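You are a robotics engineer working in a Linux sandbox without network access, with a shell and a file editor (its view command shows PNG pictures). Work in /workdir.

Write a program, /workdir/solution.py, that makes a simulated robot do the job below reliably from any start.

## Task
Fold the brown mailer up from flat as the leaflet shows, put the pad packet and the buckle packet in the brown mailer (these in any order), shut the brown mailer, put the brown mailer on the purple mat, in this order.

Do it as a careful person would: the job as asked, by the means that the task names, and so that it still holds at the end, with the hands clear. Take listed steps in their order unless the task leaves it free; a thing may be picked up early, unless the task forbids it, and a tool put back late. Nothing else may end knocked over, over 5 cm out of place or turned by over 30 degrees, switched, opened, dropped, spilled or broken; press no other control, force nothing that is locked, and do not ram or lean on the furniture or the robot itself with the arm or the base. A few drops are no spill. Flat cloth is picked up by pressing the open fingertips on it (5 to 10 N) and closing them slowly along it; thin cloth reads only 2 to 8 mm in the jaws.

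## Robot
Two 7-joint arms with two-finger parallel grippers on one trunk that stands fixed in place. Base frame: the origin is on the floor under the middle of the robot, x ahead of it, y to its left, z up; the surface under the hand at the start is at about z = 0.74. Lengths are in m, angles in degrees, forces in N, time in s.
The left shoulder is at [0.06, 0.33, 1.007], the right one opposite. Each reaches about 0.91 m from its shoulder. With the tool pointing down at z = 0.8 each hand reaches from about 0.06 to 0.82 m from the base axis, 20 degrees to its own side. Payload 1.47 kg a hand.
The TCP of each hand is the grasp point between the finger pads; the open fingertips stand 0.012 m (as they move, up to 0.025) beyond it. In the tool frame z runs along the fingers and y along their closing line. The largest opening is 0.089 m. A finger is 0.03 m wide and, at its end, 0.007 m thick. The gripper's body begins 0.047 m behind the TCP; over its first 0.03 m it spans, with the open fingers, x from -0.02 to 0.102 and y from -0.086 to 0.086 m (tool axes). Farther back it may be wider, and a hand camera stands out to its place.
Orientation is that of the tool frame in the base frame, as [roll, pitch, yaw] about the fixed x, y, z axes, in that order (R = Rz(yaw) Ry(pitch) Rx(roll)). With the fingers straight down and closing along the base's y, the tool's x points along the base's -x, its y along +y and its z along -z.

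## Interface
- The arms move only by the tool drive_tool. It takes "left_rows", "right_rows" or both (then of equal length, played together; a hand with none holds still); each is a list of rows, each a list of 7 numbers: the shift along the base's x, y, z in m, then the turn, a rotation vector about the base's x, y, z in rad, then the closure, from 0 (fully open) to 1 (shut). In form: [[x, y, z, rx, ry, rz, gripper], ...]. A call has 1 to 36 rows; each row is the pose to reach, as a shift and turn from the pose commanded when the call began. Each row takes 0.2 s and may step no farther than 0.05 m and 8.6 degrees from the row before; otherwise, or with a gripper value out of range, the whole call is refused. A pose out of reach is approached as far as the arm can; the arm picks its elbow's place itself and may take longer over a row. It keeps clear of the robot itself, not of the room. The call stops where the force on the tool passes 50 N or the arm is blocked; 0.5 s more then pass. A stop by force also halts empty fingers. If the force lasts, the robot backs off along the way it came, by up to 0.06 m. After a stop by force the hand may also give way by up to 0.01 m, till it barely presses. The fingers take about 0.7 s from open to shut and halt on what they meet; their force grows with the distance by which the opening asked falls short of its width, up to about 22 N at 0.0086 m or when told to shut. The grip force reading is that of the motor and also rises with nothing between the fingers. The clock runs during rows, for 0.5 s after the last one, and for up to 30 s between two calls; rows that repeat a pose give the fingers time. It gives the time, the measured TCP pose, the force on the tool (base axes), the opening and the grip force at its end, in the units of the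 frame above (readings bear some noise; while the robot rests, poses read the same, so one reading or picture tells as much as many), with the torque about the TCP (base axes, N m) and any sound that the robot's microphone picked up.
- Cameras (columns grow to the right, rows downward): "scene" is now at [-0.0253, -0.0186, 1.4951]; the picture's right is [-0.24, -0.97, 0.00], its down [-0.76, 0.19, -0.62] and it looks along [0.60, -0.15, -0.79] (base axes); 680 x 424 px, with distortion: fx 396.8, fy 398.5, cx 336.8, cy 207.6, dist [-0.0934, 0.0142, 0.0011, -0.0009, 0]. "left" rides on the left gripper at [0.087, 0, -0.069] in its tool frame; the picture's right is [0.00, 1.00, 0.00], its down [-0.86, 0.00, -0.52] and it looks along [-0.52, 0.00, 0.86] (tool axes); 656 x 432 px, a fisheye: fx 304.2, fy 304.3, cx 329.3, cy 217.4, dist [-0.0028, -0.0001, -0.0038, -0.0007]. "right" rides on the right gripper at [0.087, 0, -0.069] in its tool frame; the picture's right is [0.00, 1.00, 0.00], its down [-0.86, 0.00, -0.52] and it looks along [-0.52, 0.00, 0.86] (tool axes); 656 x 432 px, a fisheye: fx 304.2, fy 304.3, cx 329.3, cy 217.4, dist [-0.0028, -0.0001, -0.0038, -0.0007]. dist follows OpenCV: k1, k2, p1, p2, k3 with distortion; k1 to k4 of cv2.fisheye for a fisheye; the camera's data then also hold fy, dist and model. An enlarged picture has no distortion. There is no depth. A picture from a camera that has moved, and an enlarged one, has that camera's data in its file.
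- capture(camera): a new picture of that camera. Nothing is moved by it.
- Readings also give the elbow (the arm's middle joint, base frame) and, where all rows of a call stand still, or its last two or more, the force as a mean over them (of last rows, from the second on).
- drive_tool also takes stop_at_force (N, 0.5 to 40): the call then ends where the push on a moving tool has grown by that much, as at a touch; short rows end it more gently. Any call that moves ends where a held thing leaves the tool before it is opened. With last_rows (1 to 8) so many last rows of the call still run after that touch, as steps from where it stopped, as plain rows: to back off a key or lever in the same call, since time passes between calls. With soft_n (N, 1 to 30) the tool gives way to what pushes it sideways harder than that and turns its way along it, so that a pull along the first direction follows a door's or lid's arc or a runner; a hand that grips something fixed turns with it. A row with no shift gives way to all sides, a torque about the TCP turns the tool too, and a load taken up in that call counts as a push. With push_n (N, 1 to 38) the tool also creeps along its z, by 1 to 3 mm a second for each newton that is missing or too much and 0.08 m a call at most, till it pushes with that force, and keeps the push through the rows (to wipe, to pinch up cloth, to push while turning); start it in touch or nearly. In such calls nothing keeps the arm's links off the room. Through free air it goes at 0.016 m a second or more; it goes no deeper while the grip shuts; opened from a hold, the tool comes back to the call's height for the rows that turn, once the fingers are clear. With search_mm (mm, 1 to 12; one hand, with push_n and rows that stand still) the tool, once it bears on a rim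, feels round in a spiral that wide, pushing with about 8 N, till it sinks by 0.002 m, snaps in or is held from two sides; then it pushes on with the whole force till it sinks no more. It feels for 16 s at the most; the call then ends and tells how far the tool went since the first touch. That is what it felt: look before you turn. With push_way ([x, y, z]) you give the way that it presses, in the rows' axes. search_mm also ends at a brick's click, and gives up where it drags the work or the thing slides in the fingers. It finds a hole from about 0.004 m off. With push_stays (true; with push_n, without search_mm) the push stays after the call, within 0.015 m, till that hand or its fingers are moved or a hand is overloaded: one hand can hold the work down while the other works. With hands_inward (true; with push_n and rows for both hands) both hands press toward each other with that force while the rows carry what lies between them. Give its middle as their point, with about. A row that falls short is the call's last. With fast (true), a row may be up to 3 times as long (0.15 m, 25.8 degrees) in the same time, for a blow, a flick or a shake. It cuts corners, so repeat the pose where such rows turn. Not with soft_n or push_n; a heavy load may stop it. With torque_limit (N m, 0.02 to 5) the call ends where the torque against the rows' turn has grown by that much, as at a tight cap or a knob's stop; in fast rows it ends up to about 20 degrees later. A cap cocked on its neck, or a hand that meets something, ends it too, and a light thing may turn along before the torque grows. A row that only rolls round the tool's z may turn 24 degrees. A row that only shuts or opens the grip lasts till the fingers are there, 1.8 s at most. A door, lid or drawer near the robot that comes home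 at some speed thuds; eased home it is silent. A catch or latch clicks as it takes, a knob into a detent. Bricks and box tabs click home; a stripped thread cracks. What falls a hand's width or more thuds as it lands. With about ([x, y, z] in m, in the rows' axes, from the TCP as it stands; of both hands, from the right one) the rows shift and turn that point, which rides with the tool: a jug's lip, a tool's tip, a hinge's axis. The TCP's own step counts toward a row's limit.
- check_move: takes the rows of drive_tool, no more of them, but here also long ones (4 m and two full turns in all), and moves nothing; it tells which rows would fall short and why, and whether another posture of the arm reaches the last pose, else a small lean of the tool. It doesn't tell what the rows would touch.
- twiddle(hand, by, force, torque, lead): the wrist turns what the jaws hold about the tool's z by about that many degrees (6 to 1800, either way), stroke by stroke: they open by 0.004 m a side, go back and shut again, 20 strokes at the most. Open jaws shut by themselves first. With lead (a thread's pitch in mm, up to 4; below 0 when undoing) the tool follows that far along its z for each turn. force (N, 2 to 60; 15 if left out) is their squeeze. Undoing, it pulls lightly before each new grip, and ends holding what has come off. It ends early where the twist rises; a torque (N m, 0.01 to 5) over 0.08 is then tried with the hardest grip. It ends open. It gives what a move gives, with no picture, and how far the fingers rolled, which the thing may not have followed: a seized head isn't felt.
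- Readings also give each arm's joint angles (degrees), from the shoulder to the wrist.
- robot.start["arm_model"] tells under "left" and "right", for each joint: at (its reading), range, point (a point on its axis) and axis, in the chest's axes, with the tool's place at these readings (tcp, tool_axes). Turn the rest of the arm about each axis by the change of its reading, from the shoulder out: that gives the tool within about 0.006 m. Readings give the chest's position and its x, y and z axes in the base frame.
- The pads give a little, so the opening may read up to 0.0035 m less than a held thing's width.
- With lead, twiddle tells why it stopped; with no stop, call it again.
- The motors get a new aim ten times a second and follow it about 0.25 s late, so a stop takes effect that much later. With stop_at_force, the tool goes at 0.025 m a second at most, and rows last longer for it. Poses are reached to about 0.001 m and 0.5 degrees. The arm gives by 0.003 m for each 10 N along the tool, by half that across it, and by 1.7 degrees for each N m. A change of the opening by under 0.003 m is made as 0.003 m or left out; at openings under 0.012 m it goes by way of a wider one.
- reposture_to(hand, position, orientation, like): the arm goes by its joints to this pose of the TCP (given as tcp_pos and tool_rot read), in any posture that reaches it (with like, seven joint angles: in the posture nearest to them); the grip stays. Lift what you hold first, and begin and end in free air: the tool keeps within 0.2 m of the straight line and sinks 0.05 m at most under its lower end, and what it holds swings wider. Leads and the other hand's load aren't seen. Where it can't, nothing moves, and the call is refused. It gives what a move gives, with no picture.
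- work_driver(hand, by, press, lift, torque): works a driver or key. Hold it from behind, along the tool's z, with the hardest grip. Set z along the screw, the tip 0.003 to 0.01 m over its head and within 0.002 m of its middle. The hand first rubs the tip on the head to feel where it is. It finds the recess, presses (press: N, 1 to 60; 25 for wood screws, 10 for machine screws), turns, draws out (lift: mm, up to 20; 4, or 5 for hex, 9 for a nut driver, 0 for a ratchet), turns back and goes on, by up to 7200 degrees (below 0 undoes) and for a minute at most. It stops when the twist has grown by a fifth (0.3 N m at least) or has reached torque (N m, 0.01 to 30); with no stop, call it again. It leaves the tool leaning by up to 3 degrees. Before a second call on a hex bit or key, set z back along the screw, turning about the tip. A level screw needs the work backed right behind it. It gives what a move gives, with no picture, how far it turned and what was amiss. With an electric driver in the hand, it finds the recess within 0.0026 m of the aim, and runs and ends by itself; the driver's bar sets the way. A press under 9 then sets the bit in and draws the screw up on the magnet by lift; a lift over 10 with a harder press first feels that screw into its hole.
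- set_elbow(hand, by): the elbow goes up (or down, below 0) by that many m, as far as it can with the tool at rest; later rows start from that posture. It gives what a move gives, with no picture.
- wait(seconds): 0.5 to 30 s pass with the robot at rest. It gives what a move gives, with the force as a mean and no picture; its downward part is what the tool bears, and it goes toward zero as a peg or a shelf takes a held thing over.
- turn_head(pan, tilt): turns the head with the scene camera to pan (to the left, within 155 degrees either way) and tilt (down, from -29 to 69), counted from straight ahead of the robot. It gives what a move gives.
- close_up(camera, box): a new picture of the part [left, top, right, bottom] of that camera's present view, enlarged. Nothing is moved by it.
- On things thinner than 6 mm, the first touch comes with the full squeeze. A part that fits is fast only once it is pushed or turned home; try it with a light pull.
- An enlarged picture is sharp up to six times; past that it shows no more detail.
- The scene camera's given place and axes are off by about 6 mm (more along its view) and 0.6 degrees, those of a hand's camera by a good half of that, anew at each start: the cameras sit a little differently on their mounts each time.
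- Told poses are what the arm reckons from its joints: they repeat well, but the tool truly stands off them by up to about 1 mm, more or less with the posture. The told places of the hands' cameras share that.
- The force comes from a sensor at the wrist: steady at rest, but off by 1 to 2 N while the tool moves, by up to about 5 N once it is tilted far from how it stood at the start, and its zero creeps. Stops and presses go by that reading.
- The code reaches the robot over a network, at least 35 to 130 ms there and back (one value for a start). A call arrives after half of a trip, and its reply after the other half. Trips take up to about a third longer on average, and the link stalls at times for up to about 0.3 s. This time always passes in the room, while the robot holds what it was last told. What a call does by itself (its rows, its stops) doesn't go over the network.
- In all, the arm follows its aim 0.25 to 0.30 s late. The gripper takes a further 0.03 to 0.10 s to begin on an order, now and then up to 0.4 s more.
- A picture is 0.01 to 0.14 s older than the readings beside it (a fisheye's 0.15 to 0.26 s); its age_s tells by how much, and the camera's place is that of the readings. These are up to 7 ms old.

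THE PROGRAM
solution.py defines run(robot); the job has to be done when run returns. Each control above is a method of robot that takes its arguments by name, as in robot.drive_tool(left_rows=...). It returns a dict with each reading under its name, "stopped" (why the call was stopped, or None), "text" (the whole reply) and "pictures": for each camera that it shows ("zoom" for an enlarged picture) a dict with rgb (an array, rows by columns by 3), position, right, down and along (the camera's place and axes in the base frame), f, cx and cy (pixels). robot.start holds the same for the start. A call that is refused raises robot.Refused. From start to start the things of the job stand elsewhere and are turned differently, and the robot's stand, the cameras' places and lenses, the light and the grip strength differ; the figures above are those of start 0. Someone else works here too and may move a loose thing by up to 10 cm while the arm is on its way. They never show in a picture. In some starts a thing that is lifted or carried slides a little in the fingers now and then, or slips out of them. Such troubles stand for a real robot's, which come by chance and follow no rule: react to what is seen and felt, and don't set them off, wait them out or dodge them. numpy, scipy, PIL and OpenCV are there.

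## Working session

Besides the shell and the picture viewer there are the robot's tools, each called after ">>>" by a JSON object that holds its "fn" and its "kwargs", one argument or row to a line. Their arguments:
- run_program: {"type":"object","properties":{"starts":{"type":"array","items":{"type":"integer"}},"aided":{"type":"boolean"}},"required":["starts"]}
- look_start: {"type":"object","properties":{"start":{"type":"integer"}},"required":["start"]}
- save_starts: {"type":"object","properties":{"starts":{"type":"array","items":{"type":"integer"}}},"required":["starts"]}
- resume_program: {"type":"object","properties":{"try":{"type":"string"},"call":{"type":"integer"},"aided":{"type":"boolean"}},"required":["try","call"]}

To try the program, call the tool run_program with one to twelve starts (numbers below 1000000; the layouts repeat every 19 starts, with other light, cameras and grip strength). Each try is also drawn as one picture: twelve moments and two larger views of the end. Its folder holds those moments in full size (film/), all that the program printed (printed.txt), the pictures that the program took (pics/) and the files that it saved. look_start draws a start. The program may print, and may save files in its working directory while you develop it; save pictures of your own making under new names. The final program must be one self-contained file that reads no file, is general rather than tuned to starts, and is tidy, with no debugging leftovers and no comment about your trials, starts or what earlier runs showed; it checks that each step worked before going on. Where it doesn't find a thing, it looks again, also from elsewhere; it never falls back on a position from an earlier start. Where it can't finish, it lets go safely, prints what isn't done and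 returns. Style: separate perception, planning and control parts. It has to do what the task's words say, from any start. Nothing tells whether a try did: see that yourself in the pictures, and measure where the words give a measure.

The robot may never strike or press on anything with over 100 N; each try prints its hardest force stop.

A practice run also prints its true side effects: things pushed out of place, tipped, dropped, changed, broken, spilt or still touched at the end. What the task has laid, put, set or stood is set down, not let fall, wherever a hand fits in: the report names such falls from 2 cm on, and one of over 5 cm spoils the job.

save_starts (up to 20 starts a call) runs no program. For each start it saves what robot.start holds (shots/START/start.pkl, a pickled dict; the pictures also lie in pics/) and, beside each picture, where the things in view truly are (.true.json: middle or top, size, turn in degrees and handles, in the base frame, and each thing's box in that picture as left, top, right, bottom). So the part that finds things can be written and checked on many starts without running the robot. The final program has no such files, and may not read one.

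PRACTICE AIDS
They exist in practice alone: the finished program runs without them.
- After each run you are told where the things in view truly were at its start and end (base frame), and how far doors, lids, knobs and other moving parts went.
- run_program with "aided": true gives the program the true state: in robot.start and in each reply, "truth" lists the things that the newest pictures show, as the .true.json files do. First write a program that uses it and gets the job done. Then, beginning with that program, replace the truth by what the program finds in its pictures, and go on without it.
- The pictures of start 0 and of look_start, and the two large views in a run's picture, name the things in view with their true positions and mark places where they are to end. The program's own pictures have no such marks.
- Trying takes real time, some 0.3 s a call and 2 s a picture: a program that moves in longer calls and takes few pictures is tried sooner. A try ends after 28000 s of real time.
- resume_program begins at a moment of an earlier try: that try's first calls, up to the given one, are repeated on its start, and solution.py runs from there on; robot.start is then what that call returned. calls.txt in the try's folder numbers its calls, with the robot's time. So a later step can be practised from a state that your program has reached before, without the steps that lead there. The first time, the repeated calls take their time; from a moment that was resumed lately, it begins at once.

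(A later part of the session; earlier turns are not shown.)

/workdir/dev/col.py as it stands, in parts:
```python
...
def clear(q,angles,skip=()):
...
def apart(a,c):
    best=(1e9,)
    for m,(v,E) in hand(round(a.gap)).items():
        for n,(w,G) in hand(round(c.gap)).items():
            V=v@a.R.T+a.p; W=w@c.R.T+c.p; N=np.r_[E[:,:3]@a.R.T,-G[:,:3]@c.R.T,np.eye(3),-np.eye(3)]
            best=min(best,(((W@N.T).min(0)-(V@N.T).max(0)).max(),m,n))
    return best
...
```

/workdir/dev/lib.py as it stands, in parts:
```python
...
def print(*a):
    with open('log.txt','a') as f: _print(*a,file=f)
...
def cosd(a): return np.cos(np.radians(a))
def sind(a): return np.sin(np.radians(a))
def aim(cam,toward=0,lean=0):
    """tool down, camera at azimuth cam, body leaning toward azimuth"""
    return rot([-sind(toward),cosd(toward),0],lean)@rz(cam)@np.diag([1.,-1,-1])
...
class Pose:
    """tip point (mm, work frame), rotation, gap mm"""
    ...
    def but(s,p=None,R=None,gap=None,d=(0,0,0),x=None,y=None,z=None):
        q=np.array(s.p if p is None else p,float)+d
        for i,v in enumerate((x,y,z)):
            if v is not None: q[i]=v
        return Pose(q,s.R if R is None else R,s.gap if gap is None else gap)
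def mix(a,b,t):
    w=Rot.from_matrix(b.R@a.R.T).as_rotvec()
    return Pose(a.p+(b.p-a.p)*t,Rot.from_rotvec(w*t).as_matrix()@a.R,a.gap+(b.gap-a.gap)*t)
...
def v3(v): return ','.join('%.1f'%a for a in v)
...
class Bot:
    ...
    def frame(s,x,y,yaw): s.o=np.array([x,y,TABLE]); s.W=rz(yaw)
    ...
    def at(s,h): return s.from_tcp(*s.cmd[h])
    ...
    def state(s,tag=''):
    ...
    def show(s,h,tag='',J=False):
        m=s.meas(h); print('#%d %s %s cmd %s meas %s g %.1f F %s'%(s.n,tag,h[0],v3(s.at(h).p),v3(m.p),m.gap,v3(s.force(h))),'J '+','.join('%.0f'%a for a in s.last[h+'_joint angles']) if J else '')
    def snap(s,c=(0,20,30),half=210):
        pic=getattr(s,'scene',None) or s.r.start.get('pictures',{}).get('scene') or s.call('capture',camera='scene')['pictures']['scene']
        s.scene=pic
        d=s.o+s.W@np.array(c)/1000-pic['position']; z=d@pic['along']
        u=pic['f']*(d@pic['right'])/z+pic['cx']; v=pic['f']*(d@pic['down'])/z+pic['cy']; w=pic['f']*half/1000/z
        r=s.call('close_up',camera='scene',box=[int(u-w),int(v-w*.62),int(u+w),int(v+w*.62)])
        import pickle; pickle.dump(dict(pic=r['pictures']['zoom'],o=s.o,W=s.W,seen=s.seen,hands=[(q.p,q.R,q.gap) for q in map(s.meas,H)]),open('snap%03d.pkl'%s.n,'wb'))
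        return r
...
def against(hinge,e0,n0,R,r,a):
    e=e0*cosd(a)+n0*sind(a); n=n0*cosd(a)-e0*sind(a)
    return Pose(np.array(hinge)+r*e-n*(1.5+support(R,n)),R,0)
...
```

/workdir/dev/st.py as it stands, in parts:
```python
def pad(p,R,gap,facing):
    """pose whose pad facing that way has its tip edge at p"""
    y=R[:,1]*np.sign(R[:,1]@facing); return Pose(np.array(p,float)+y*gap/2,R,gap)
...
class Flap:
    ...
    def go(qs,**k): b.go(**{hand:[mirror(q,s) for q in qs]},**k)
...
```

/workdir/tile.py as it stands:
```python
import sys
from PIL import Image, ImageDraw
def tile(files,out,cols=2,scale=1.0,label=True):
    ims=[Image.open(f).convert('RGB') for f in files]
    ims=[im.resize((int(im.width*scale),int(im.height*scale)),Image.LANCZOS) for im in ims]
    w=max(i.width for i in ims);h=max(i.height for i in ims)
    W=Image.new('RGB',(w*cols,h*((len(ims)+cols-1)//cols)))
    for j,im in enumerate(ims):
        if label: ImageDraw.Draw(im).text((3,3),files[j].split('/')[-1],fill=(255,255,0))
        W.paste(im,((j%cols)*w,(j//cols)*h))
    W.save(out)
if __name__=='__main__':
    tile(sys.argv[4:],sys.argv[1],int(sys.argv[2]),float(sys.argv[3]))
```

```bash
cd /workdir; cat dev/st.py; cat dev/r.py; cat dev/mk; cat dev/model.py; cat log.sh last.sh
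```

```text
def pad(p,R,gap,facing):
    """pose whose pad facing that way has its tip edge at p"""
    y=R[:,1]*np.sign(R[:,1]@facing); return Pose(np.array(p,float)+y*gap/2,R,gap)
def arc(h,e0,r,a,off=1.5,n0=Z):
    return np.array(h,float)+r*(e0*cosd(a)+n0*sind(a))-off*(n0*cosd(a)-e0*sind(a))
class Flap:
    """free edge of a panel: hinge point h, outward way e0, length L, edge direction u (toward the camera side)"""
    def __init__(s,h,e0,L,u,gap=60,lean=7,follow=0): s.follow=follow; s.h,s.e0,s.L,s.u,s.gap,s.lean=np.array(h,float),e0,L,np.array(u,float),gap,lean
    def R(s,a,k=0):
        x=rot(np.cross(s.e0,Z),a)@s.u; z=-Z*cosd(s.lean-k*a)-s.e0*sind(s.lean-k*a); z=z-x*(x@z); z/=np.linalg.norm(z)
        return np.stack([x,np.cross(z,x),z],1)
    def tip(s,r,a,dz=0): return pad(arc(s.h,s.e0,r,a)+Z*dz,s.R(a),s.gap,-s.e0)
    def edge(s,r,a,dz=0): return pad(arc(s.h,s.e0,r,a)+Z*dz,s.R(a,s.follow),s.gap,-s.e0)
    def carry(s,a,d,it): return pad(arc(s.h,s.e0,s.L,a)+s.R(a)[:,2]*d-s.e0*it,s.R(a),s.gap,-s.e0)
def crack(b,hand,f,push,pre,up,ramp=0):
    S,L=f.edge,f.L; it=push*.9
    b.go(**{hand:[S(L+5,0,50),S(L+5,0,8)]})
    b.go(**{hand:[S(L+5,0,2),S(L+5,0,-1.5),S(L+5,0,-1.5),S(L,0,-1.5),S(L-it,0,-1.5),S(L-it,0,-1.5)]},step=8); b.show(hand,'edge',1)
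    d=np.clip((push+1-b.force(hand)@f.e0)/1.5,-2,4); it+=d
    b.go(**{hand:[S(L-it,0,-1.5)]*2+[S(L-it,pre*t) for t in (.15,.3,.45,.6,.8,1,1,1,1,1,1,.7,.5,.3)]+[S(L-it/2,pre*.15),S(L+3,pre*.1),S(L+3,0,-1.5)]}); b.state('pre')
    a0=0; path=[S(L,0,-1.5)]+[S(L-it,0,-1.5)]*2
    for a1 in np.linspace(0,up,5)[1:]:
        path+=[S(L-it-ramp*t/4,a0+(a1-a0)*t) for t in (.25,.5,.75,1)]; it+=ramp/4
        b.go(**{hand:path}); path=[]; a0=a1
        N=b.force(hand)@(f.e0*cosd(a1)+Z*sind(a1)); b.state('a %.0f it %.1f N %.1f'%(a1,it,N))
        if N<1: return False
        it+=np.clip((push-N)/2,-1.5,2.5)
    b.go(**{hand:[S(L-it*k,up*j) for k,j in ((1,1),(1,1),(.9,.8),(.8,.6),(.6,.45),(.3,.3),(0,.25))]+[S(L+5,up*.2)]},step=10); b.state('cracked')
    return True
def front(b):
    fly(b,right=Pose((140,-60,140),aim(0),60),left=Pose((-50,25,120),aim(-23,157,52),30))
    hold(b,'left',Pose((12,24,3),aim(-23,157,52),30),30); b.true_frame()
    assert crack(b,'right',Flap((29,-51.5,1.5),-Y,57,X),10,12,40); b.true_frame()
    f=Flap((64,-51.5,1.5),-Y,57,X); S=f.tip
    b.go(right=[S(62,2)]+[f.carry(a,6+a/30,6*cosd(a)) for a in range(8,90,8)]); b.show('right'); b.state()
    b.go(right=[S(47,a) for a in range(100,165,8)]); b.show('right'); b.state()
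    b.call('wait',seconds=4); b.show('right'); b.show('left'); b.state()
    b.go(right=[S(47,a) for a in (145,125,105,85,75)]+[S(47,75,40)]); b.state('rel')
    unhold(b,'left',20)
def drag(b,x,y,yaw):
    for k in range(8):
        b.true_frame(); cur=np.degrees(np.arctan2(b.W[1,0],b.W[0,0]))
        d=np.array([x,y])-b.o[:2]; da=yaw-cur
        if np.hypot(*d)<.005 and abs(da)<2: break
        L=Pose((-160,0,3),aim(-70),0); R=Pose((160,0,3),aim(-110),0)
        b.go(left=[L.but(z=40),L.but(z=6),L.but(z=-1)],right=[R.but(z=40),R.but(z=6),R.but(z=-1)])
        b.frame(*(b.o[:2]+1.5*d),cur+1.3*da); b.go(left=L.but(z=-1),right=R.but(z=-1),step=10,turn=4)
        b.go(left=L.but(z=40),right=R.but(z=40))
    b.go(left=L.but(z=120),right=R.but(z=120))
def back(b):
    b.go(left=[b.at('left').but(z=90),Pose((-10,-8,90),aim(-80,180,35),0)])
    hold(b,'left',Pose((-10,-8,3),aim(-80,180,35),0),20); b.true_frame()
    f=Flap((95,51.5,1.5),Y,145.1,(cosd(19.5),-sind(19.5),0))
    b.go(right=b.at('right').but(y=100))
    assert crack(b,'right',f,5.5,15,40,3)
    assert b.things['brown mailer back wall']['now']>2
    b.go(right=[f.carry(4,6,-6)]+[f.carry(a,6+max(0,a-35)/5,3*cosd(a)) for a in range(4,46,4)]); b.show('right'); b.state()
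    b.go(right=[f.carry(a,6+max(0,a-35)/5,3*cosd(a)) for a in range(50,96,5)]); b.show('right'); b.state(); b.snap()
    b.go(right=[f.carry(a,18,0) for a in range(85,30,-10)]+[f.carry(35,18,-20),f.carry(35,-50,-20)]); b.state('rel')
    unhold(b,'left',20)
    b.go(left=[b.at('left').but(z=90),Pose((-170,0,90),aim(0,180,40),70)])
    hold(b,'left',Pose((-170,0,3),aim(0,180,40),70),25); b.true_frame()
def back2(b,a0=36,end=175):
    def P(a,r,x,R=aim(0,0,15)): return against((x,51.5,1.5),Y,Z,R,r,a)
    b.go(right=[P(a0,190,98),P(a0-6,160,98),P(a0+9,134,98)]+[P(a,132,98) for a in range(a0+19,126,10)]); b.show('right',J=1); b.state()
    R=aim(0,90,12); x=10
    b.go(right=[P(126,110,50,R),P(128,50,x,R)],step=20); b.show('right',J=1); b.state()
    b.go(right=[P(a,48,x,R) for a in list(range(136,end,6))+[end]]); b.show('right'); b.state()
    b.call('wait',seconds=4); b.show('right'); b.state(); b.snap()
    b.go(right=[P(128,50,x,R),P(126,110,50,R)]+[P(a,132,98) for a in (120,110,100,90,80)]+[P(76,180,110)]); b.state('rel'); b.snap()
MIRROR=np.diag([-1.,1,1])
def mirror(q,s): return q if s>0 else Pose(MIRROR@q.p,MIRROR@q.R@np.diag([1.,-1,1]),q.gap)
def ear_pose(t,a,r=None,z=20):
    R=aim(-108,np.interp(a,(0,90),(5,-38)),np.interp(a,(0,90),(46,40))) if t>0 else aim(-100,np.interp(a,(0,90),(-35,-15)),35)
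    if r is None: r=np.interp(a,(0,80,120,170),(38,30,28,36))
    return against((84.9,51.5*t,z),X,-t*Y,R,r,a)
def ears(b,s,end=168):
    hand=H[s>0]
    def go(qs,**k): b.go(**{hand:[mirror(q,s) for q in qs]},**k)
    for t in (1,-1):
        q=ear_pose(t,-55)
        fly(b,**{hand:[mirror(v,s) for v in ([q.but(x=175,y=-20,z=110),q.but(x=175,z=60)] if t>0 else [q.but(z=85)])]})
        go([q.but(x=150),q] if t>0 else [q])
        go([ear_pose(t,a) for a in list(range(-35,end-10,18))+[end]]); b.show(hand,J=1); b.state()
        b.call('wait',seconds=3); b.state(); b.snap()
        go([ear_pose(t,a) for a in (140,110,85)]+[ear_pose(t,70),ear_pose(t,65).but(d=(60,-15*(t>0),65))]); b.state('rel')
def side_up(b,s):
    hand=H[s>0]
    f=Flap((88.2*s,-27,1.5),X*s,119.3,-Y)
    fly(b,**{hand:f.edge(125,0,90)})
    assert crack(b,hand,f,4,14,44,4)
    b.go(**{hand:[f.carry(3,6,-6)]+[f.carry(a,6+max(0,a-30)/5,3*cosd(a)) for a in range(4,46,4)]}); b.show(hand); b.state()
    b.go(**{hand:[f.carry(a,6+max(0,a-30)/5,3*cosd(a)) for a in range(50,101,5)]}); b.show(hand,J=1); b.state(); b.snap()
def run(robot):
    b=Bot(robot); b.true_frame(); b.state()
    q=Pose((-45,-3,3),aim(-70,200,28),0)
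    fly(b,left=[b.at('left').but(z=70),q.but(z=70,y=-15)]); hold(b,'left',q,18); b.true_frame()
    ears(b,1); b.snap(); b.true_frame()
    side_up(b,1)
#!/bin/bash
cd /workdir/dev; (cat lib.py "$@"; echo "run=guard(run)") > ../solution.py; python3 -m py_compile ../solution.py
def _panels():
    P={'floor':(None,None,None,[(-88.2,-51.5),(88.2,-51.5),(88.2,51.5),(-88.2,51.5)]),
       'F':('floor',(0,-51.5),-Y,[(-85,-51.5),(-85,-108.5),(-11,-108.5),(-8,-100.7),(0,-97.5),(8,-100.7),(11,-108.5),(85,-108.5),(85,-51.5)]),
       'B':('floor',(0,51.5),Y,[(85,51.5),(85,108.3),(-85,108.3),(-85,51.5)]),
       'lid':('B',(0,108.3),Y,[(77,108.3),(77,208.1),(-77,208.1),(-77,108.3)]),
       'tuck':('lid',(0,208.1),Y,[(72.5,208.1),(72.5,240),(70,250),(62.5,257.5),(52.5,260),(-52.5,260),(-62.5,257.5),(-70,250),(-72.5,240),(-72.5,208.1)])}
    for s,k in ((1,'R'),(-1,'L')):
        def add(n,par,x,poly): P[k+n]=(par,(s*x,0),s*X,[(s*a,c) for a,c in poly])
        for t,w in ((-1,'F'),(1,'B')): add(w+'e',w,84.9,[(84.9,t*55),(132,t*55),(132,t*92),(108,t*106.3),(84.9,t*106.5)])
        add('o','floor',88.2,[(88.2,-53),(145.3,-53),(145.3,53),(88.2,53)])
        add('t',k+'o',145.3,[(145.3,-49.5),(152,-49.5),(152,49.5),(145.3,49.5)])
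        add('i',k+'t',152,[(152,-49.3),(207.5,-46),(207.5,46),(152,49.3)])
        add('w','lid',77,[(77,111.5),(87,113),(96,118),(106,127),(116,140),(125,154),(125,186),(77,203)])
    return P
PANELS=_panels()
def place(angles):
    T={'floor':(np.eye(3),np.zeros(3))}
    for n,(par,h,e,poly) in PANELS.items():
        if par:
            R=rot(np.cross(e,Z),angles.get(n,0)); h=np.array([*h,1.5]); A,t=T[par]; T[n]=(A@R,A@(h-R@h)+t)
    return T
#!/bin/bash
cd /workdir; d=${1:-$(ls -d runs/* | tail -1)}; cat $(find $d -name log.txt)
#!/bin/bash
# usage: last.sh cols scale [glob] [run]
cd /workdir; d=${4:-$(ls -d runs/* | tail -1)}; python3 tile.py pics/t.png $1 $2 $(ls $d/pics/${3:-*}.png | grep -v '/000_'); echo $d
```

```bash
cd /workdir; cat dev/col.py dev/over.py ortho.py; ./log.sh; tail -15 runs/030_start10/calls.txt | cut -c1-200; ls runs/030_start10 runs/030_start10/pics
```

```text
exec(open('/workdir/dev/lib.py').read()); print=_print
exec(open('/workdir/dev/model.py').read()); exec(open('/workdir/dev/st.py').read())
import cv2
from scipy.spatial import ConvexHull
def samples(poly):
    poly=np.array(poly,float); pts=[a+(c-a)*t for a,c in zip(poly,np.roll(poly,-1,0)) for t in np.arange(0,1,3/np.linalg.norm(c-a))]
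    lo,hi=poly.min(0),poly.max(0)
    pts+=[(x,y) for x in np.arange(lo[0],hi[0],5) for y in np.arange(lo[1],hi[1],5) if cv2.pointPolygonTest(poly.astype(np.float32),(float(x),float(y)),False)>0]
    return np.c_[np.array(pts),np.full(len(pts),1.5)]
SAM={n:samples(v[3]) for n,v in PANELS.items()}
import functools
@functools.lru_cache(None)
def hand(gap):
    g=gap/2; d=tip_len(gap)-tip_len(0); out={}
    def loft(*secs): return np.array([(x,y,-s) for s,x0,x1,y0,y1 in secs for x in (x0,x1) for y in (y0,y1)],float)
    for k in (1,-1):
        out['fing%d'%k]=loft((0,-15,15,k*g,k*(g+6.5)),(40,-15,15,k*g,k*(g+8)))
        out['rib%d'%k]=loft((8,-6,6,k*g,k*(g+8)),(32,-6,6,k*g,k*(g+13)))
        out['link%d'%k]=loft((32,-9,9,k*g,k*(g+13)),(52,-13,13,k*g,k*(g+32)),(66,-13,13,k*g*.6,k*(g+34)),(80+d,-9,9,k*20,k*(48+g*.85)))
    out['shell']=loft((70+d,-18,18,-52,52),(102+d,-25,25,-51,51),(160+d,-36,36,-42,42))
    c=[(np.cos(a),np.sin(a)) for a in np.arange(12)*np.pi/6]
    out['cone']=np.array([(r*x,r*y,-s-d) for s,r in ((105,23),(150,38),(175,44),(300,46)) for x,y in c])
    out['cam']=loft((90+d,70,104,-17,17),(125+d,70,104,-17,17)); out['arm']=loft((110+d,70,90,-7,7),(150+d,25,45,-7,7))
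    out['plug']=loft((105+d,-58,-25,-18,18),(145+d,-58,-25,-18,18))
    return {n:(v,np.unique(ConvexHull(v).equations.round(5),axis=0)) for n,v in out.items()}
def clear(q,angles,skip=()):
    T=place(angles); res=[]; Hd=hand(round(q.gap))
    for n in PANELS:
        p=((SAM[n]@T[n][0].T+T[n][1])-q.p)@q.R
        for m,(v,E) in Hd.items():
            if n in skip and m[:3] in ('fin','rib'): continue
            res.append(((p@E[:,:3].T+E[:,3]).max(1).min()-1.5,n,m))
    res+=[((v@q.R.T+q.p)[:,2].min(),'table',m) for m,(v,E) in Hd.items() if m[:3] not in('fin','rib')]
    return min(res)
def apart(a,c):
    best=(1e9,)
    for m,(v,E) in hand(round(a.gap)).items():
        for n,(w,G) in hand(round(c.gap)).items():
            V=v@a.R.T+a.p; W=w@c.R.T+c.p; N=np.r_[E[:,:3]@a.R.T,-G[:,:3]@c.R.T,np.eye(3),-np.eye(3)]
            best=min(best,(((W@N.T).min(0)-(V@N.T).max(0)).max(),m,n))
    return best
def draw(items,fn='/workdir/pics/t.png',sc=1.1):
    rows=[]
    for u,v in ((X,Y),(X,Z),(Y,Z)):
        row=[]
        for angles,qs in items:
            im=np.full((300,380,3),255,np.uint8); o=np.array([190,170 if v is Y else 280])
            def px(p): return (np.c_[p@u,-(p@v)]*sc*.85+o).astype(np.int32)
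            T=place(angles)
            for n,d in PANELS.items(): cv2.polylines(im,[px(np.c_[np.array(d[3]),np.full(len(d[3]),1.5)]@T[n][0].T+T[n][1])],True,(30,100,170),1,cv2.LINE_AA)
            for q,c in zip(qs,((200,50,0),(0,140,0))):
                for w,_ in hand(round(q.gap)).values(): cv2.polylines(im,[cv2.convexHull(px(w@q.R.T+q.p))],True,c,1,cv2.LINE_AA)
            row.append(im)
        rows.append(np.hstack(row))
    cv2.imwrite(fn,np.vstack(rows))
import sys,pickle,glob
exec(open('/workdir/dev/col.py').read())
sys.path.insert(0,'/workdir'); from ortho import project
def over(fn,model=False):
    d=pickle.load(open(fn,'rb')); im=d['pic']['rgb'][:,:,::-1].copy()
    for p,R,g in d['hands']:
        for w,_ in hand(round(g)).values():
            uv=project(d['pic'],d['o']+(w@R.T+p)@d['W'].T/1000); cv2.polylines(im,[cv2.convexHull(uv.astype(np.int32))],True,(0,255,0),1,cv2.LINE_AA)
    return im
if __name__=='__main__':
    ims=[cv2.resize(over(f),(680,423)) for f in sys.argv[1:]]
    ims+=[ims[0]*0]*(len(ims)%2)
    cv2.imwrite('/workdir/pics/t2.png',np.vstack([np.hstack(ims[i:i+2]) for i in range(0,len(ims),2)]))
import json,numpy as np,cv2
def load(p):
    d=json.load(open(p.replace('.png','.json')))
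    d={k:(np.array(v) if isinstance(v,list) else v) for k,v in d.items()}
    d['rgb']=cv2.imread(p)[:,:,::-1].copy()
    return d
def project(pic,P):
    d=np.asarray(P,float)-pic['position']
    x,y,z=d@pic['right'],d@pic['down'],d@pic['along']
    m=pic.get('model')
    if m=='fisheye':
        r=np.hypot(x,y)+1e-12;t=np.arctan2(r,z);k=pic['dist']
        s=t*(1+k[0]*t**2+k[1]*t**4+k[2]*t**6+k[3]*t**8)/r
        u,v=x*s,y*s
    else:
        u,v=x/z,y/z
        if m=='radial':
            k1,k2,p1,p2,k3=pic['dist'];r2=u*u+v*v;s=1+k1*r2+k2*r2**2+k3*r2**3
            u,v=u*s+2*p1*u*v+p2*(r2+2*u*u),v*s+p1*(r2+2*v*v)+2*p2*u*v
    return np.stack([pic['f']*u+pic['cx'],pic.get('fy',pic['f'])*v+pic['cy']],-1)
def ortho(pic,c,yaw,xr,yr,res,z=0.743):
    xs=np.arange(xr[0],xr[1],res);ys=np.arange(yr[1],yr[0],-res)
    X,Y=np.meshgrid(xs,ys);a=np.radians(yaw)
    P=np.stack([c[0]+X*np.cos(a)-Y*np.sin(a),c[1]+X*np.sin(a)+Y*np.cos(a),X*0+z],-1)
    uv=project(pic,P).astype(np.float32)
    return cv2.remap(pic['rgb'],uv[...,0],uv[...,1],cv2.INTER_CUBIC)
if __name__=='__main__':
    p=load('runs/002_start1/pics/008_zoom.png')
    res=1/3000
    im=ortho(p,(0.477,-0.129),-97.3,(-.23,.23),(-.13,.28),res)
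    for x in np.arange(-.22,.23,.02):
        u=int((x+.23)/res);cv2.line(im,(u,0),(u,im.shape[0]),(255,255,255),1);cv2.putText(im,str(round(x*1000)),(u+2,12),0,.4,(255,255,0))
    for y in np.arange(-.12,.28,.02):
        v=int((.28-y)/res);cv2.line(im,(0,v),(im.shape[1],v),(255,255,255),1);cv2.putText(im,str(round(y*1000)),(2,v-2),0,.4,(255,255,0))
    im0=ortho(p,(0.477,-0.129),-97.3,(-.23,.23),(-.13,.28),res)
    cv2.imwrite('pics/t.png',cv2.addWeighted(im,.5,im0,.5,0)[:,:,::-1])
frame 0.4777 0.0387 -90.29
#0 : F=78 B=93 LFe=-34 LBe=-33 RFe=-34 Lw=-1 | box -0.3,0.3,2.0 yaw -90 tilt 0
#4 hold l cmd -46.5,-6.0,-4.2 meas -43.8,-2.7,3.5 g 0.0 F 0.7,-1.7,17.2 J -31,31,52,144,-6,-1,-142
frame 0.4779 0.0390 -90.34
#7  r cmd 53.0,29.9,20.0 meas 53.3,29.5,20.4 g 0.0 F 0.8,0.0,0.6 J 4,30,21,141,-22,-26,-119
#7 : F=80 B=78 lid=1 RBe=161 | box -1.0,-0.9,1.0 yaw -91 tilt 0
#8 :  | box -1.0,-0.9,1.0 yaw -91 tilt 0
#11 rel: F=79 | box -1.0,-0.9,1.0 yaw -91 tilt 0
#14  r cmd 53.5,-27.6,20.0 meas 53.9,-27.7,20.3 g 0.0 F 0.2,1.4,0.4 J -28,35,52,144,-26,-6,-130
#14 : F=83 RFe=162 RBe=92 | box -1.0,-0.9,1.0 yaw -91 tilt 0
#15 :  | box -1.0,-0.9,1.0 yaw -91 tilt 0
#17 rel: RFe=93 | box -1.0,-0.9,1.0 yaw -91 tilt 0
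frame 0.4773 0.0396 -90.59
#21 edge r cmd 174.1,-27.0,2.2 meas 176.0,-26.3,4.2 g 61.2 F 3.7,-0.3,5.7 J -39,30,60,137,-41,31,-127
#22 pre: Rt=1 Ri=1 | box -0.4,-0.3,1.0 yaw -91 tilt 0
#23 a 11 it 5.5 N 3.0: Ro=7 Rt=5 Ri=5 | box -0.4,-0.3,1.0 yaw -91 tilt 0
#24 a 22 it 7.0 N 2.8: Ro=12 Rt=12 Ri=11 | box -0.4,-0.3,1.0 yaw -91 tilt 0
#25 a 33 it 8.5 N 3.4: Ro=19 Rt=15 Ri=14 | box -0.4,-0.3,1.0 yaw -91 tilt 0
#26 a 44 it 9.8 N 3.2: Ro=28 Rt=19 | box -0.4,-0.3,1.0 yaw -91 tilt 0
#27 cracked: Ro=10 Rt=6 Ri=1 | box -0.4,-0.3,1.0 yaw -91 tilt 0
#28  r cmd 142.1,-27.0,78.2 meas 142.6,-27.1,78.9 g 60.4 F 1.6,-0.6,0.2 
#28 : Ro=32 Rt=15 Ri=9 | box -0.4,-0.3,1.0 yaw -91 tilt 0
#29  r cmd 37.3,-27.0,103.1 meas 38.1,-27.5,102.5 g 60.4 F 1.7,-0.1,0.5 J -25,30,68,120,-31,47,-120
#29 : RFe=94 Ro=91 Rt=16 | box -0.4,-0.3,1.0 yaw -91 tilt 0
85 166.3 s close_up
86 168.4 s drive_tool
87 168.5 s close_up
88 169.8 s drive_tool
89 171.3 s drive_tool
90 173.2 s drive_tool
91 177.7 s drive_tool
92 179.8 s drive_tool
93 181.2 s drive_tool
94 182.7 s drive_tool
95 184.2 s drive_tool
96 187.3 s drive_tool
97 190.4 s drive_tool
98 193.3 s drive_tool
99 193.4 s close_up
runs/030_start10:
cal.jsonl
calls.txt
film
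film.png
log.txt
pics
printed.txt
snap010.pkl
snap016.pkl
snap018.pkl
snap030.pkl
solution.py

runs/030_start10/pics:
106_scene.json
106_scene.png
107_zoom.json
107_zoom.png
114_zoom.json
114_zoom.png
116_zoom.json
116_zoom.png
131_zoom.json
131_zoom.png
```

View /workdir/start0/pics/000_scene.png

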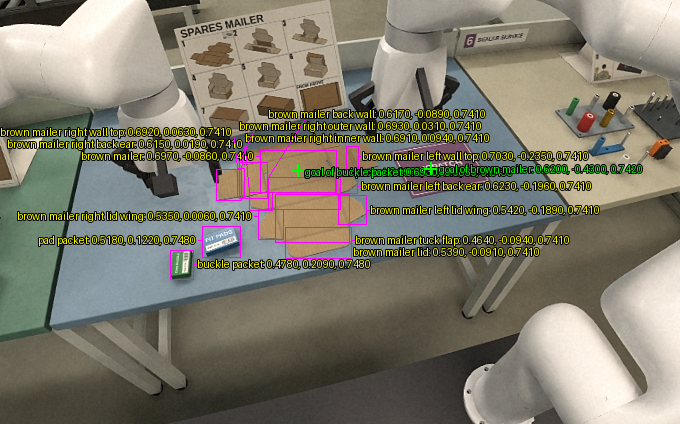

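View /workdir/runs/030_start10/pics/131_zoom.png

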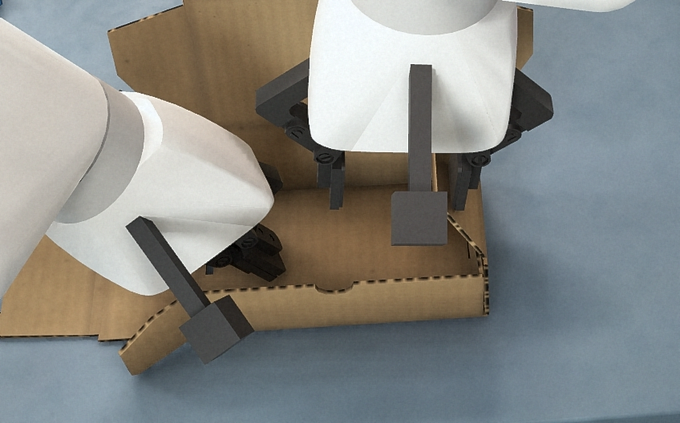

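View /workdir/runs/030_start10/pics/116_zoom.png

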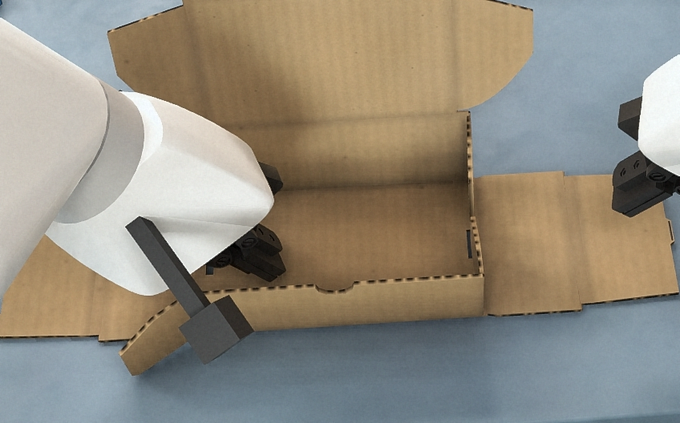

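```bash
cd /workdir/dev; cat >> st.py <<'EOF'
def roll_path(y=-20):
    def outer(x,z,g,l=0): return pad((x,y,z),aim(-90,0,l),g,-X)
    def inner(x,z,g,l=0): return pad((x,y,z),aim(-90,0,l),g,X)
    A=[outer(60,97,40,4),outer(52,88,32),outer(47,76,32),outer(46,64,32),outer(47,54,32)]
    B=[outer(47,54,14),outer(47,54,0),outer(47,54,0),outer(43,62,0),inner(40,69,0)]
    C=[inner(40,69,g) for g in (12,24,36,48,60,66,66)]+[inner(40,64,66,8),inner(40,58,60,12),inner(40,56,53,12)]
    D=[]
    for a in range(105,181,10):
        x,z=83-45*sind(a)-1.5,60+45*cosd(a); l=np.interp(a,(105,170),(12,0)); D.append(inner(x,max(z,18),(90-x)/cosd(l),l))
    D+=[Pose((84.9,y,18),aim(-90),g) for g in (9,4,4,4)]
    return A,B,C,D
EOF
cat > e5.py <<'EOF'
exec(open('/workdir/dev/col.py').read())
L=Pose((-45,-3,3),aim(-70,200,28),0)
ang_=dict(F=90,B=90,RFe=90,RBe=90,Ro=90,Rt=90,Ri=90,LFe=-33,LBe=-33)
for P in roll_path():
    for q in P: print(v3(q.p),'%.0f'%q.gap,'%.0f %s %s'%apart(L,q),'%.0f %s %s'%clear(q,ang_,skip=('Ro','Rt','Ri','RFe','RBe')))
EOF
python3 e5.py
cat > r.py <<'EOF'
def run(robot):
    b=Bot(robot); b.frame(0.4773,0.0396,-90.59); b.state()
    A,B,C,D=roll_path()
    for n,P in (('A',A),('B',B),('C',C),('D1',D[:3]),('D2',D[3:6]),('D3',D[6:8]),('D4',D[8:])):
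        b.go(right=P); b.show('right',n); b.state(); b.snap((40,0,40),130)
    q=b.at('right'); b.go(right=[q.but(gap=30)]*3); b.state('open'); b.go(right=[q.but(gap=30,z=90),q.but(gap=30,z=110,x=180)]); b.state('away'); b.snap((40,0,40),130)
EOF
./mk st.py r.py
```

```text
40.0,-20.0,98.4 40 40 shell fing1 12 tuck plug
36.0,-20.0,88.0 32 34 shell link1 12 tuck plug
31.0,-20.0,76.0 32 25 shell link1 12 tuck plug
30.0,-20.0,64.0 32 19 shell link1 12 lid plug
31.0,-20.0,54.0 32 15 shell link1 12 lid plug
40.0,-20.0,54.0 14 23 shell shell 12 lid plug
47.0,-20.0,54.0 0 28 shell shell 12 Rw plug
47.0,-20.0,54.0 0 28 shell shell 12 Rw plug
43.0,-20.0,62.0 0 29 shell shell 12 lid plug
40.0,-20.0,69.0 0 31 shell shell 12 tuck plug
46.0,-20.0,69.0 12 36 shell shell 12 tuck plug
52.0,-20.0,69.0 24 40 shell shell 12 tuck plug
58.0,-20.0,69.0 36 43 link-1 shell 12 tuck plug
64.0,-20.0,69.0 48 44 shell link1 12 tuck plug
70.0,-20.0,69.0 60 44 shell link1 12 lid plug
73.0,-20.0,69.0 66 44 shell link1 12 lid plug
73.0,-20.0,69.0 66 44 shell link1 12 lid plug
72.7,-20.0,59.4 66 49 shell link1 12 Rw plug
69.3,-20.0,51.8 60 51 shell link1 12 Rw plug
65.9,-20.0,50.5 53 50 shell link1 12 Rw plug
64.0,-20.0,42.8 53 47 shell link1 10 Rt link-1
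65.4,-20.0,36.6 50 46 shell link1 6 Ro link-1
67.3,-20.0,30.9 46 45 shell link1 5 Ro link-1
69.8,-20.0,25.9 41 46 shell link1 4 Rt link-1
72.8,-20.0,21.8 34 47 shell link1 2 Rt link-1
76.2,-20.0,18.6 28 48 shell link1 1 Rt link-1
79.9,-20.0,17.8 20 51 shell link1 -0 Ro link-1
83.8,-20.0,18.0 12 57 shell link1 -1 Rt link-1
84.9,-20.0,18.0 9 59 shell shell -1 Ri link1
84.9,-20.0,18.0 4 59 shell shell -3 Ri link1
84.9,-20.0,18.0 4 59 shell shell -3 Ri link1
84.9,-20.0,18.0 4 59 shell shell -3 Ri link1
```

>>> {"fn": "resume_program", "kwargs": {
  "try": "030_start10",
  "call": 98,
  "aided": true
}}

```text
start 10: the program ran to its end; ended at 223 s after 19 calls; force stops 0; side effects: spares box is still touched; picture: runs/031_start10/film.png
truly, at the start (base frame, m): brown mailer middle [0.483, 0.019, 0.741], turned -103.0 degrees; pad packet middle [0.728, 0.32, 0.748], turned -75.0 degrees; brown mailer inside top [0.486, 0.018, 0.743], turned -103.0 degrees; buckle packet middle [0.71, 0.427, 0.748], turned -177.0 degrees; purple mat top [0.57, -0.35, 0.742], turned -90.0 degrees; brown mailer right wall top middle [0.449, -0.126, 0.741], turned to -0.0 degrees (shut 90.0, open 0.0); brown mailer right outer wall middle [0.456, -0.095, 0.741], turned to -0.0 degrees (shut 90.0, open 0.0); brown mailer right inner wall middle [0.441, -0.156, 0.741], turned to -0.0 degrees (shut 90.0, open 0.0); brown mailer right front ear middle [0.382, -0.068, 0.741], turned to -0.0 degrees (shut 90.0, open 0.0); brown mailer right back ear middle [0.535, -0.104, 0.741], turned to 0.0 degrees (shut 90.0, open 0.0); brown mailer front wall middle [0.405, 0.037, 0.741], turned to 0.0 degrees (shut 90.0, open 0.0); brown mailer back wall middle [0.561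, 0.0, 0.741], turned to -0.0 degrees (shut 90.0, open 0.0); brown mailer right lid wing middle [0.615, -0.113, 0.741], turned to 0.0 degrees (shut 90.0, open 0.0); lamp box middle [0.46, 0.771, 0.761], turned -3.0 degrees; brown mailer lid middle [0.637, -0.017, 0.741], turned to -0.0 degrees (shut 90.0, open 0.0); pad box middle [0.46, 0.859, 0.756], turned -2.0 degrees
truly, at the end (base frame, m): brown mailer middle [0.478, 0.04, 0.741], turned -91.0 degrees; pad packet middle [0.728, 0.32, 0.748], turned -75.0 degrees; brown mailer inside top [0.482, 0.04, 0.743], turned -91.0 degrees; buckle packet middle [0.71, 0.427, 0.748], turned -177.0 degrees; purple mat top [0.57, -0.35, 0.742], turned -90.0 degrees; brown mailer left outer wall middle [0.48, 0.157, 0.742], turned to 0.1 degrees (shut 90.0, open 0.0); brown mailer front wall middle [0.424, 0.041, 0.77], turned to 85.6 degrees (shut 90.0, open 0.0); brown mailer left front ear middle [0.413, 0.144, 0.768], turned to -33.9 degrees (shut 90.0, open 0.0); brown mailer right inner wall middle [0.475, -0.094, 0.812], turned to 5.5 degrees (shut 90.0, open 0.0); brown mailer back wall middle [0.532, 0.039, 0.77], turned to 84.9 degrees (shut 90.0, open 0.0); brown mailer left back ear middle [0.545, 0.142, 0.767], turned to -32.5 degrees (shut 90.0, open 0.0); brown mailer left wall top middle [0.48, 0.188, 0.742], turned to -0.2 degrees (shut 90.0, open 0.0); brown mailer right wall top middle [0.475, -0.093, 0.781], turned to 46.0 degrees (shut 90.0, open 0.0); brown mailer left lid wing middle [0.54, 0.136, 0.848], turned to -1.0 degrees (shut 90.0, open 0.0); brown mailer right lid wing middle [0.536, -0.059, 0.848], turned to 0.4 degrees (shut 90.0, open 0.0); brown mailer lid middle [0.538, 0.039, 0.848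], turned to 0.9 degrees (shut 90.0, open 0.0)
truly, parts that move: brown mailer right wall top turns from 90 (shut) to 0 (open) degrees: -0 at the start, -0.2 to 101 on the way, 46 at the end; brown mailer right outer wall turns from 90 (shut) to 0 (open) degrees: -0 at the start, -0 to 91 on the way, 38 at the end; brown mailer right inner wall turns from 90 (shut) to 0 (open) degrees: -0 at the start, -0 to 23.3 on the way, 5.5 at the end; brown mailer right front ear turns from 90 (shut) to 0 (open) degrees: -0 at the start, -34 to 162 on the way, 81.5 at the end; brown mailer right back ear turns from 90 (shut) to 0 (open) degrees: 0 at the start, -32.9 to 160.9 on the way, 83 at the end; brown mailer front wall turns from 90 (shut) to 0 (open) degrees: 0 at the start, 0 to 85.8 on the way, 85.6 at the end; brown mailer back wall turns from 90 (shut) to 0 (open) degrees: -0 at the start, -0 to 93.9 on the way, 84.9 at the end; brown mailer right lid wing turns from 90 (shut) to 0 (open) degrees: 0 at the start, 0 to 0.5 on the way, 0.4 at the end
```

```bash
cd /workdir; ./log.sh; ./last.sh 3 0.6 '*zoom'
```

```text
#0 : F=82 B=78 lid=1 LFe=-34 LBe=-33 RFe=94 Ro=91 Rt=16 Ri=9 | box -0.4,-0.3,1.0 yaw -91 tilt 0
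#1 A r cmd 31.0,-20.0,54.0 meas 30.1,-19.5,55.8 g 31.6 F 0.1,0.6,3.1 
#1 : RFe=93 RBe=94 Ro=88 Rt=78 Ri=23 | box -0.4,0.7,1.0 yaw -91 tilt 0
#4 B r cmd 40.0,-20.0,69.0 meas 39.7,-20.1,69.3 g 0.0 F 0.8,0.1,0.9 
#4 : RBe=89 Rt=68 Ri=15 | box -0.4,0.7,1.0 yaw -91 tilt 0
#6 C r cmd 65.9,-20.0,50.5 meas 66.1,-18.6,54.6 g 55.2 F 1.7,0.9,6.3 
#6 : F=85 B=84 RFe=136 RBe=137 Ro=72 Rt=96 Ri=11 | box -0.4,0.7,1.0 yaw -91 tilt 0
#8 D1 r cmd 67.3,-20.0,30.9 meas 64.5,-18.6,36.9 g 48.8 F -0.2,0.6,7.9 
#8 : F=84 B=82 RFe=102 RBe=112 Ro=64 Rt=91 Ri=19 | box -0.4,0.7,1.0 yaw -91 tilt 0
   #10 (left the tool, row 3)
#11 D2 r cmd 76.2,-20.0,18.6 meas 73.9,-18.9,21.9 g 31.9 F -1.3,0.4,8.4 
#11 : F=86 RFe=83 RBe=91 Ro=46 Rt=96 | box -0.4,0.7,1.0 yaw -91 tilt 0
#13 D3 r cmd 83.8,-20.0,18.0 meas 81.8,-18.8,22.3 g 32.4 F -0.4,-1.2,10.2 
#13 : B=83 RFe=82 RBe=80 Ro=40 Rt=97 | box -0.4,0.7,1.0 yaw -91 tilt 0
#15 D4 r cmd 84.9,-20.0,18.0 meas 83.4,-18.7,21.5 g 32.4 F 0.1,-0.4,10.3 
#15 : B=84 Ro=39 Rt=98 | box -0.4,0.7,1.0 yaw -91 tilt 0
#17 open: RBe=83 Rt=101 Ri=17 | box -0.4,0.7,1.0 yaw -91 tilt 0
#18 away: Rt=46 Ri=6 Lw=-1 | box -0.4,0.7,1.0 yaw -91 tilt 0
runs/031_start10
```

View /workdir/pics/t.png

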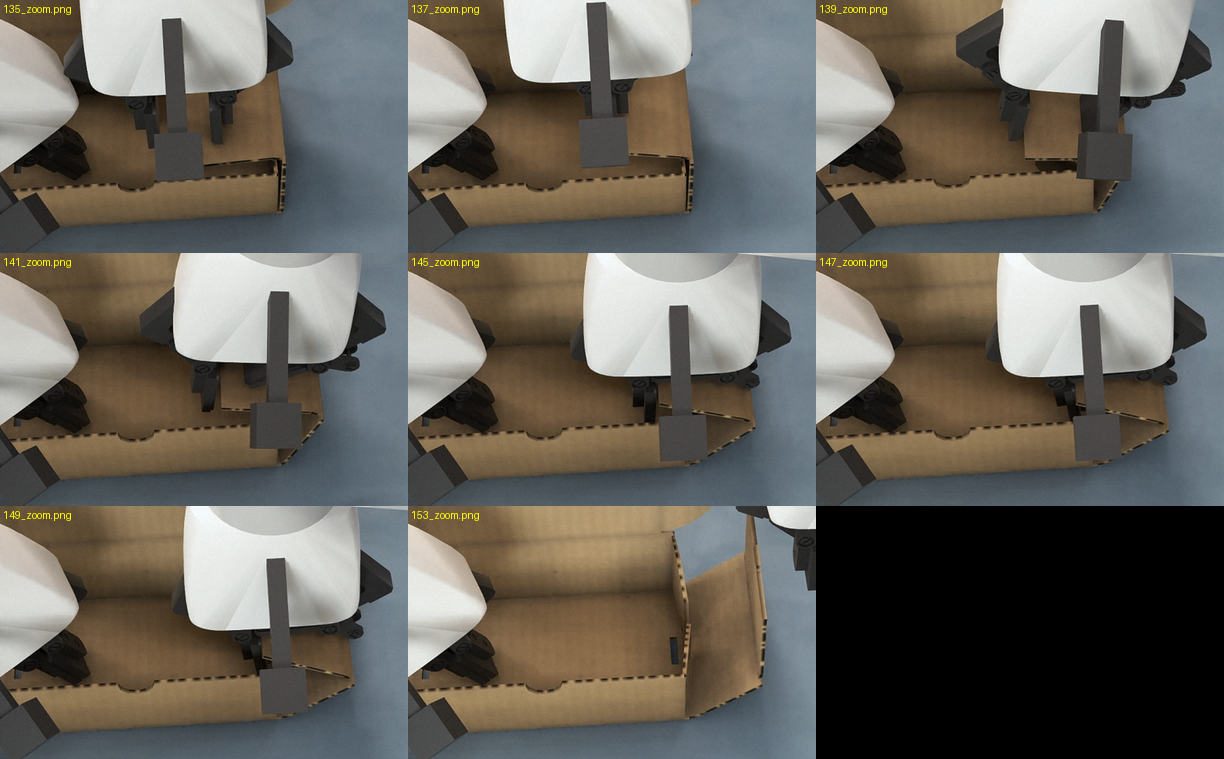

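```bash
cd /workdir/dev; python3 - <<'EOF'
s=open('st.py').read()
s=s[:s.index('def roll_path')]
s+='''def roll_pose(a,r=42,y=-12):
    R=aim(0,180,np.interp(a,(90,150),(0,4)))
    h=(np.interp(a,(0,90,180),(88.2,83,81.5)),y,np.interp(a,(0,90,180),(62,60,58.6)))
    q=against(h,Z,-X,R,r,a)
    return q.but(d=(-X*sind(a)+Z*cosd(a))*sind(a)*np.interp(a,(75,105),(-12,12)))
def roll_path(y=-20):
    def outer(x,z,g,l=0): return pad((x,y,z),aim(-90,0,l),g,-X)
    A=[outer(60,97,40,4),outer(52,88,32),outer(47,76,32),outer(46,64,32),outer(47,54,32)]
    B=[outer(47,54,14),outer(47,54,0),outer(47,54,0),roll_pose(100,36)]
    return A,B
'''
open('st.py','w').write(s)
EOF
cat > e5.py <<'EOF'
exec(open('/workdir/dev/col.py').read())
L=Pose((-45,-3,3),aim(-70,200,28),0)
ang_=dict(F=90,B=90,RFe=90,RBe=90,Ro=90,Rt=90,Ri=90,LFe=-33,LBe=-33)
A,B=roll_path()
for q in [mix(B[-2],B[-1],t) for t in (.25,.5,.75)]+[roll_pose(a,36) for a in range(100,185,20)]: print(v3(q.p),'%.0f'%q.gap,'%.0f %s %s'%apart(L,q),'%.0f %s %s'%clear(q,ang_,skip=('Ro','Rt','Ri','RFe','RBe')))
EOF
python3 e5.py
cat > r.py <<'EOF'
def run(robot):
    b=Bot(robot); b.frame(0.4773,0.0396,-90.59); b.state()
    A,B=roll_path()
    for n,P in (('A',A),('B',B)):
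        b.go(right=P); b.show('right',n); b.state()
    b.snap((40,0,40),130)
    for a in (115,130,145,155,163,170,176,182,188,194):
        b.go(right=roll_pose(a,np.interp(a,(100,160),(34,42))),step=6); b.show('right',a); b.state()
        if a in (130,163,182): b.snap((40,0,40),130)
    q=b.at('right'); b.go(right=[q.but(x=50),q.but(x=40,z=25)]); b.state('open'); b.go(right=[q.but(x=40,z=110),q.but(z=110,x=180)]); b.state('away'); b.snap((40,0,40),130)
EOF
./mk st.py r.py
```

```text
45.0,-18.0,54.4 0 28 link-1 shell 5 tuck plug
43.0,-16.0,54.8 0 27 shell shell 7 tuck shell
41.0,-14.0,55.2 0 45 shell plug 5 tuck shell
39.0,-12.0,55.7 0 39 shell plug 8 lid link-1
38.6,-12.0,42.8 0 29 shell plug 9 lid link-1
45.5,-12.0,32.9 0 25 shell plug 8 lid link-1
54.7,-12.0,26.1 0 28 shell plug 8 lid link-1
65.2,-12.0,22.6 0 34 shell plug 7 Ri link-1
```

>>> {"fn": "resume_program", "kwargs": {
  "try": "030_start10",
  "call": 98,
  "aided": true
}}

```text
start 10: the program ran to its end; ended at 199 s after 2 calls; force stops 0; side effects: spares box is still touched; spares box right inner is still touched; picture: runs/032_start10/film.png
truly, at the start (base frame, m): brown mailer middle [0.483, 0.019, 0.741], turned -103.0 degrees; pad packet middle [0.728, 0.32, 0.748], turned -75.0 degrees; brown mailer inside top [0.486, 0.018, 0.743], turned -103.0 degrees; buckle packet middle [0.71, 0.427, 0.748], turned -177.0 degrees; purple mat top [0.57, -0.35, 0.742], turned -90.0 degrees; brown mailer right wall top middle [0.449, -0.126, 0.741], turned to -0.0 degrees (shut 90.0, open 0.0); brown mailer right outer wall middle [0.456, -0.095, 0.741], turned to -0.0 degrees (shut 90.0, open 0.0); brown mailer right inner wall middle [0.441, -0.156, 0.741],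 turned to -0.0 degrees (shut 90.0, open 0.0); brown mailer right front ear middle [0.382, -0.068, 0.741], turned to -0.0 degrees (shut 90.0, open 0.0); brown mailer right back ear middle [0.535, -0.104, 0.741], turned to 0.0 degrees (shut 90.0, open 0.0); brown mailer front wall middle [0.405, 0.037, 0.741], turned to 0.0 degrees (shut 90.0, open 0.0); brown mailer back wall middle [0.561, 0.0, 0.741], turned to -0.0 degrees (shut 90.0, open 0.0); brown mailer right lid wing middle [0.615, -0.113, 0.741], turned to 0.0 degrees (shut 90.0, open 0.0); lamp box middle [0.46, 0.771, 0.761], turned -3.0 degrees; brown mailer lid middle [0.637, -0.017, 0.741], turned to -0.0 degrees (shut 90.0, open 0.0); pad box middle [0.46, 0.859, 0.756], turned -2.0 degrees
truly, at the end (base frame, m): brown mailer middle [0.478, 0.04, 0.741], turned -91.0 degrees; pad packet middle [0.728, 0.32, 0.748], turned -75.0 degrees; brown mailer inside top [0.482, 0.04, 0.743], turned -91.0 degrees; buckle packet middle [0.71, 0.427, 0.748], turned -177.0 degrees; purple mat top [0.57, -0.35, 0.742], turned -90.0 degrees; brown mailer right inner wall middle [0.477, -0.02, 0.797], turned to 21.9 degrees (shut 90.0, open 0.0); brown mailer right wall top middle [0.476, -0.051, 0.799], turned to 80.6 degrees (shut 90.0, open 0.0); brown mailer left outer wall middle [0.479, 0.157, 0.742], turned to 0.1 degrees (shut 90.0, open 0.0); brown mailer right front ear middle [0.443, -0.044, 0.771], turned to 92.3 degrees (shut 90.0, open 0.0); brown mailer front wall middle [0.422, 0.041, 0.769], turned to 81.9 degrees (shut 90.0, open 0.0); brown mailer right outer wall middle [0.476, -0.051, 0.77], turned to 84.2 degrees (shut 90.0, open 0.0); brown mailer left front ear middle [0.411, 0.144, 0.767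], turned to -34.0 degrees (shut 90.0, open 0.0); brown mailer right back ear middle [0.511, -0.046, 0.772], turned to 88.0 degrees (shut 90.0, open 0.0); brown mailer back wall middle [0.534, 0.039, 0.77], turned to 79.3 degrees (shut 90.0, open 0.0); brown mailer left back ear middle [0.547, 0.143, 0.766], turned to -32.5 degrees (shut 90.0, open 0.0); brown mailer lid middle [0.548, 0.039, 0.847], turned to 1.0 degrees (shut 90.0, open 0.0)
truly, parts that move: brown mailer right wall top turns from 90 (shut) to 0 (open) degrees: -0 at the start, -0 to 80.6 on the way, 80.6 at the end; brown mailer right outer wall turns from 90 (shut) to 0 (open) degrees: -0 at the start, -0 to 91 on the way, 84.2 at the end; brown mailer right inner wall turns from 90 (shut) to 0 (open) degrees: -0 at the start, -0 to 22.7 on the way, 21.9 at the end; brown mailer right front ear turns from 90 (shut) to 0 (open) degrees: -0 at the start, -0 to 94.5 on the way, 92.3 at the end; brown mailer right back ear turns from 90 (shut) to 0 (open) degrees: 0 at the start, 0 to 93.5 on the way, 88 at the end; brown mailer front wall turns from 90 (shut) to 0 (open) degrees: 0 at the start, 0 to 82 on the way, 81.9 at the end; brown mailer back wall turns from 90 (shut) to 0 (open) degrees: -0 at the start, -0 to 79.3 on the way, 79.3 at the end; brown mailer right lid wing turns from 90 (shut) to 0 (open) degrees: 0 at the start, 0 to 0 on the way, 0 at the end
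```

```bash
cd /workdir; ./log.sh; ./last.sh 3 0.6 '*zoom'
```

```text
#0 : F=82 B=78 lid=1 LFe=-34 LBe=-33 RFe=94 Ro=91 Rt=16 Ri=9 | box -0.4,-0.3,1.0 yaw -91 tilt 0
#1 A r cmd 31.0,-20.0,54.0 meas 29.9,-19.6,55.8 g 31.6 F -0.1,0.7,3.0 
#1 : RFe=93 RBe=94 Ro=88 Rt=79 Ri=23 | box -0.4,0.7,1.0 yaw -91 tilt 0
   #2 LAG right 1.7441946098586394 9.409396428217622 ['time: 198.6', 'right hand out of reach, approached as far as the arm can: row 15 (row 15: joint 7 at its end (1 is at the shoulder); short by 0.001 m and 9.0 degrees)', "right joints allow a turn about the tool's z of: [350.0, 0.0]"] [-23.8, 90.8, 99.4, 108.4, -87.8, 99.8, -175.3]
File "solution.py", line 308, in run | File "solution.py", line 121, in go | RuntimeError: lag | 
runs/032_start10ls: cannot access 'runs/032_start10/pics/*zoom.png': No such file or directory
Traceback (most recent call last):
  File "/workdir/tile.py", line 13, in <module>
    tile(sys.argv[4:],sys.argv[1],int(sys.argv[2]),float(sys.argv[3]))
    ~~~~^^^^^^^^^^^^^^^^^^^^^^^^^^^^^^^^^^^^^^^^^^^^^^^^^^^^^^^^^^^^^^
  File "/workdir/tile.py", line 6, in tile
    w=max(i.width for i in ims);h=max(i.height for i in ims)
ValueError: max() iterable argument is empty
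```

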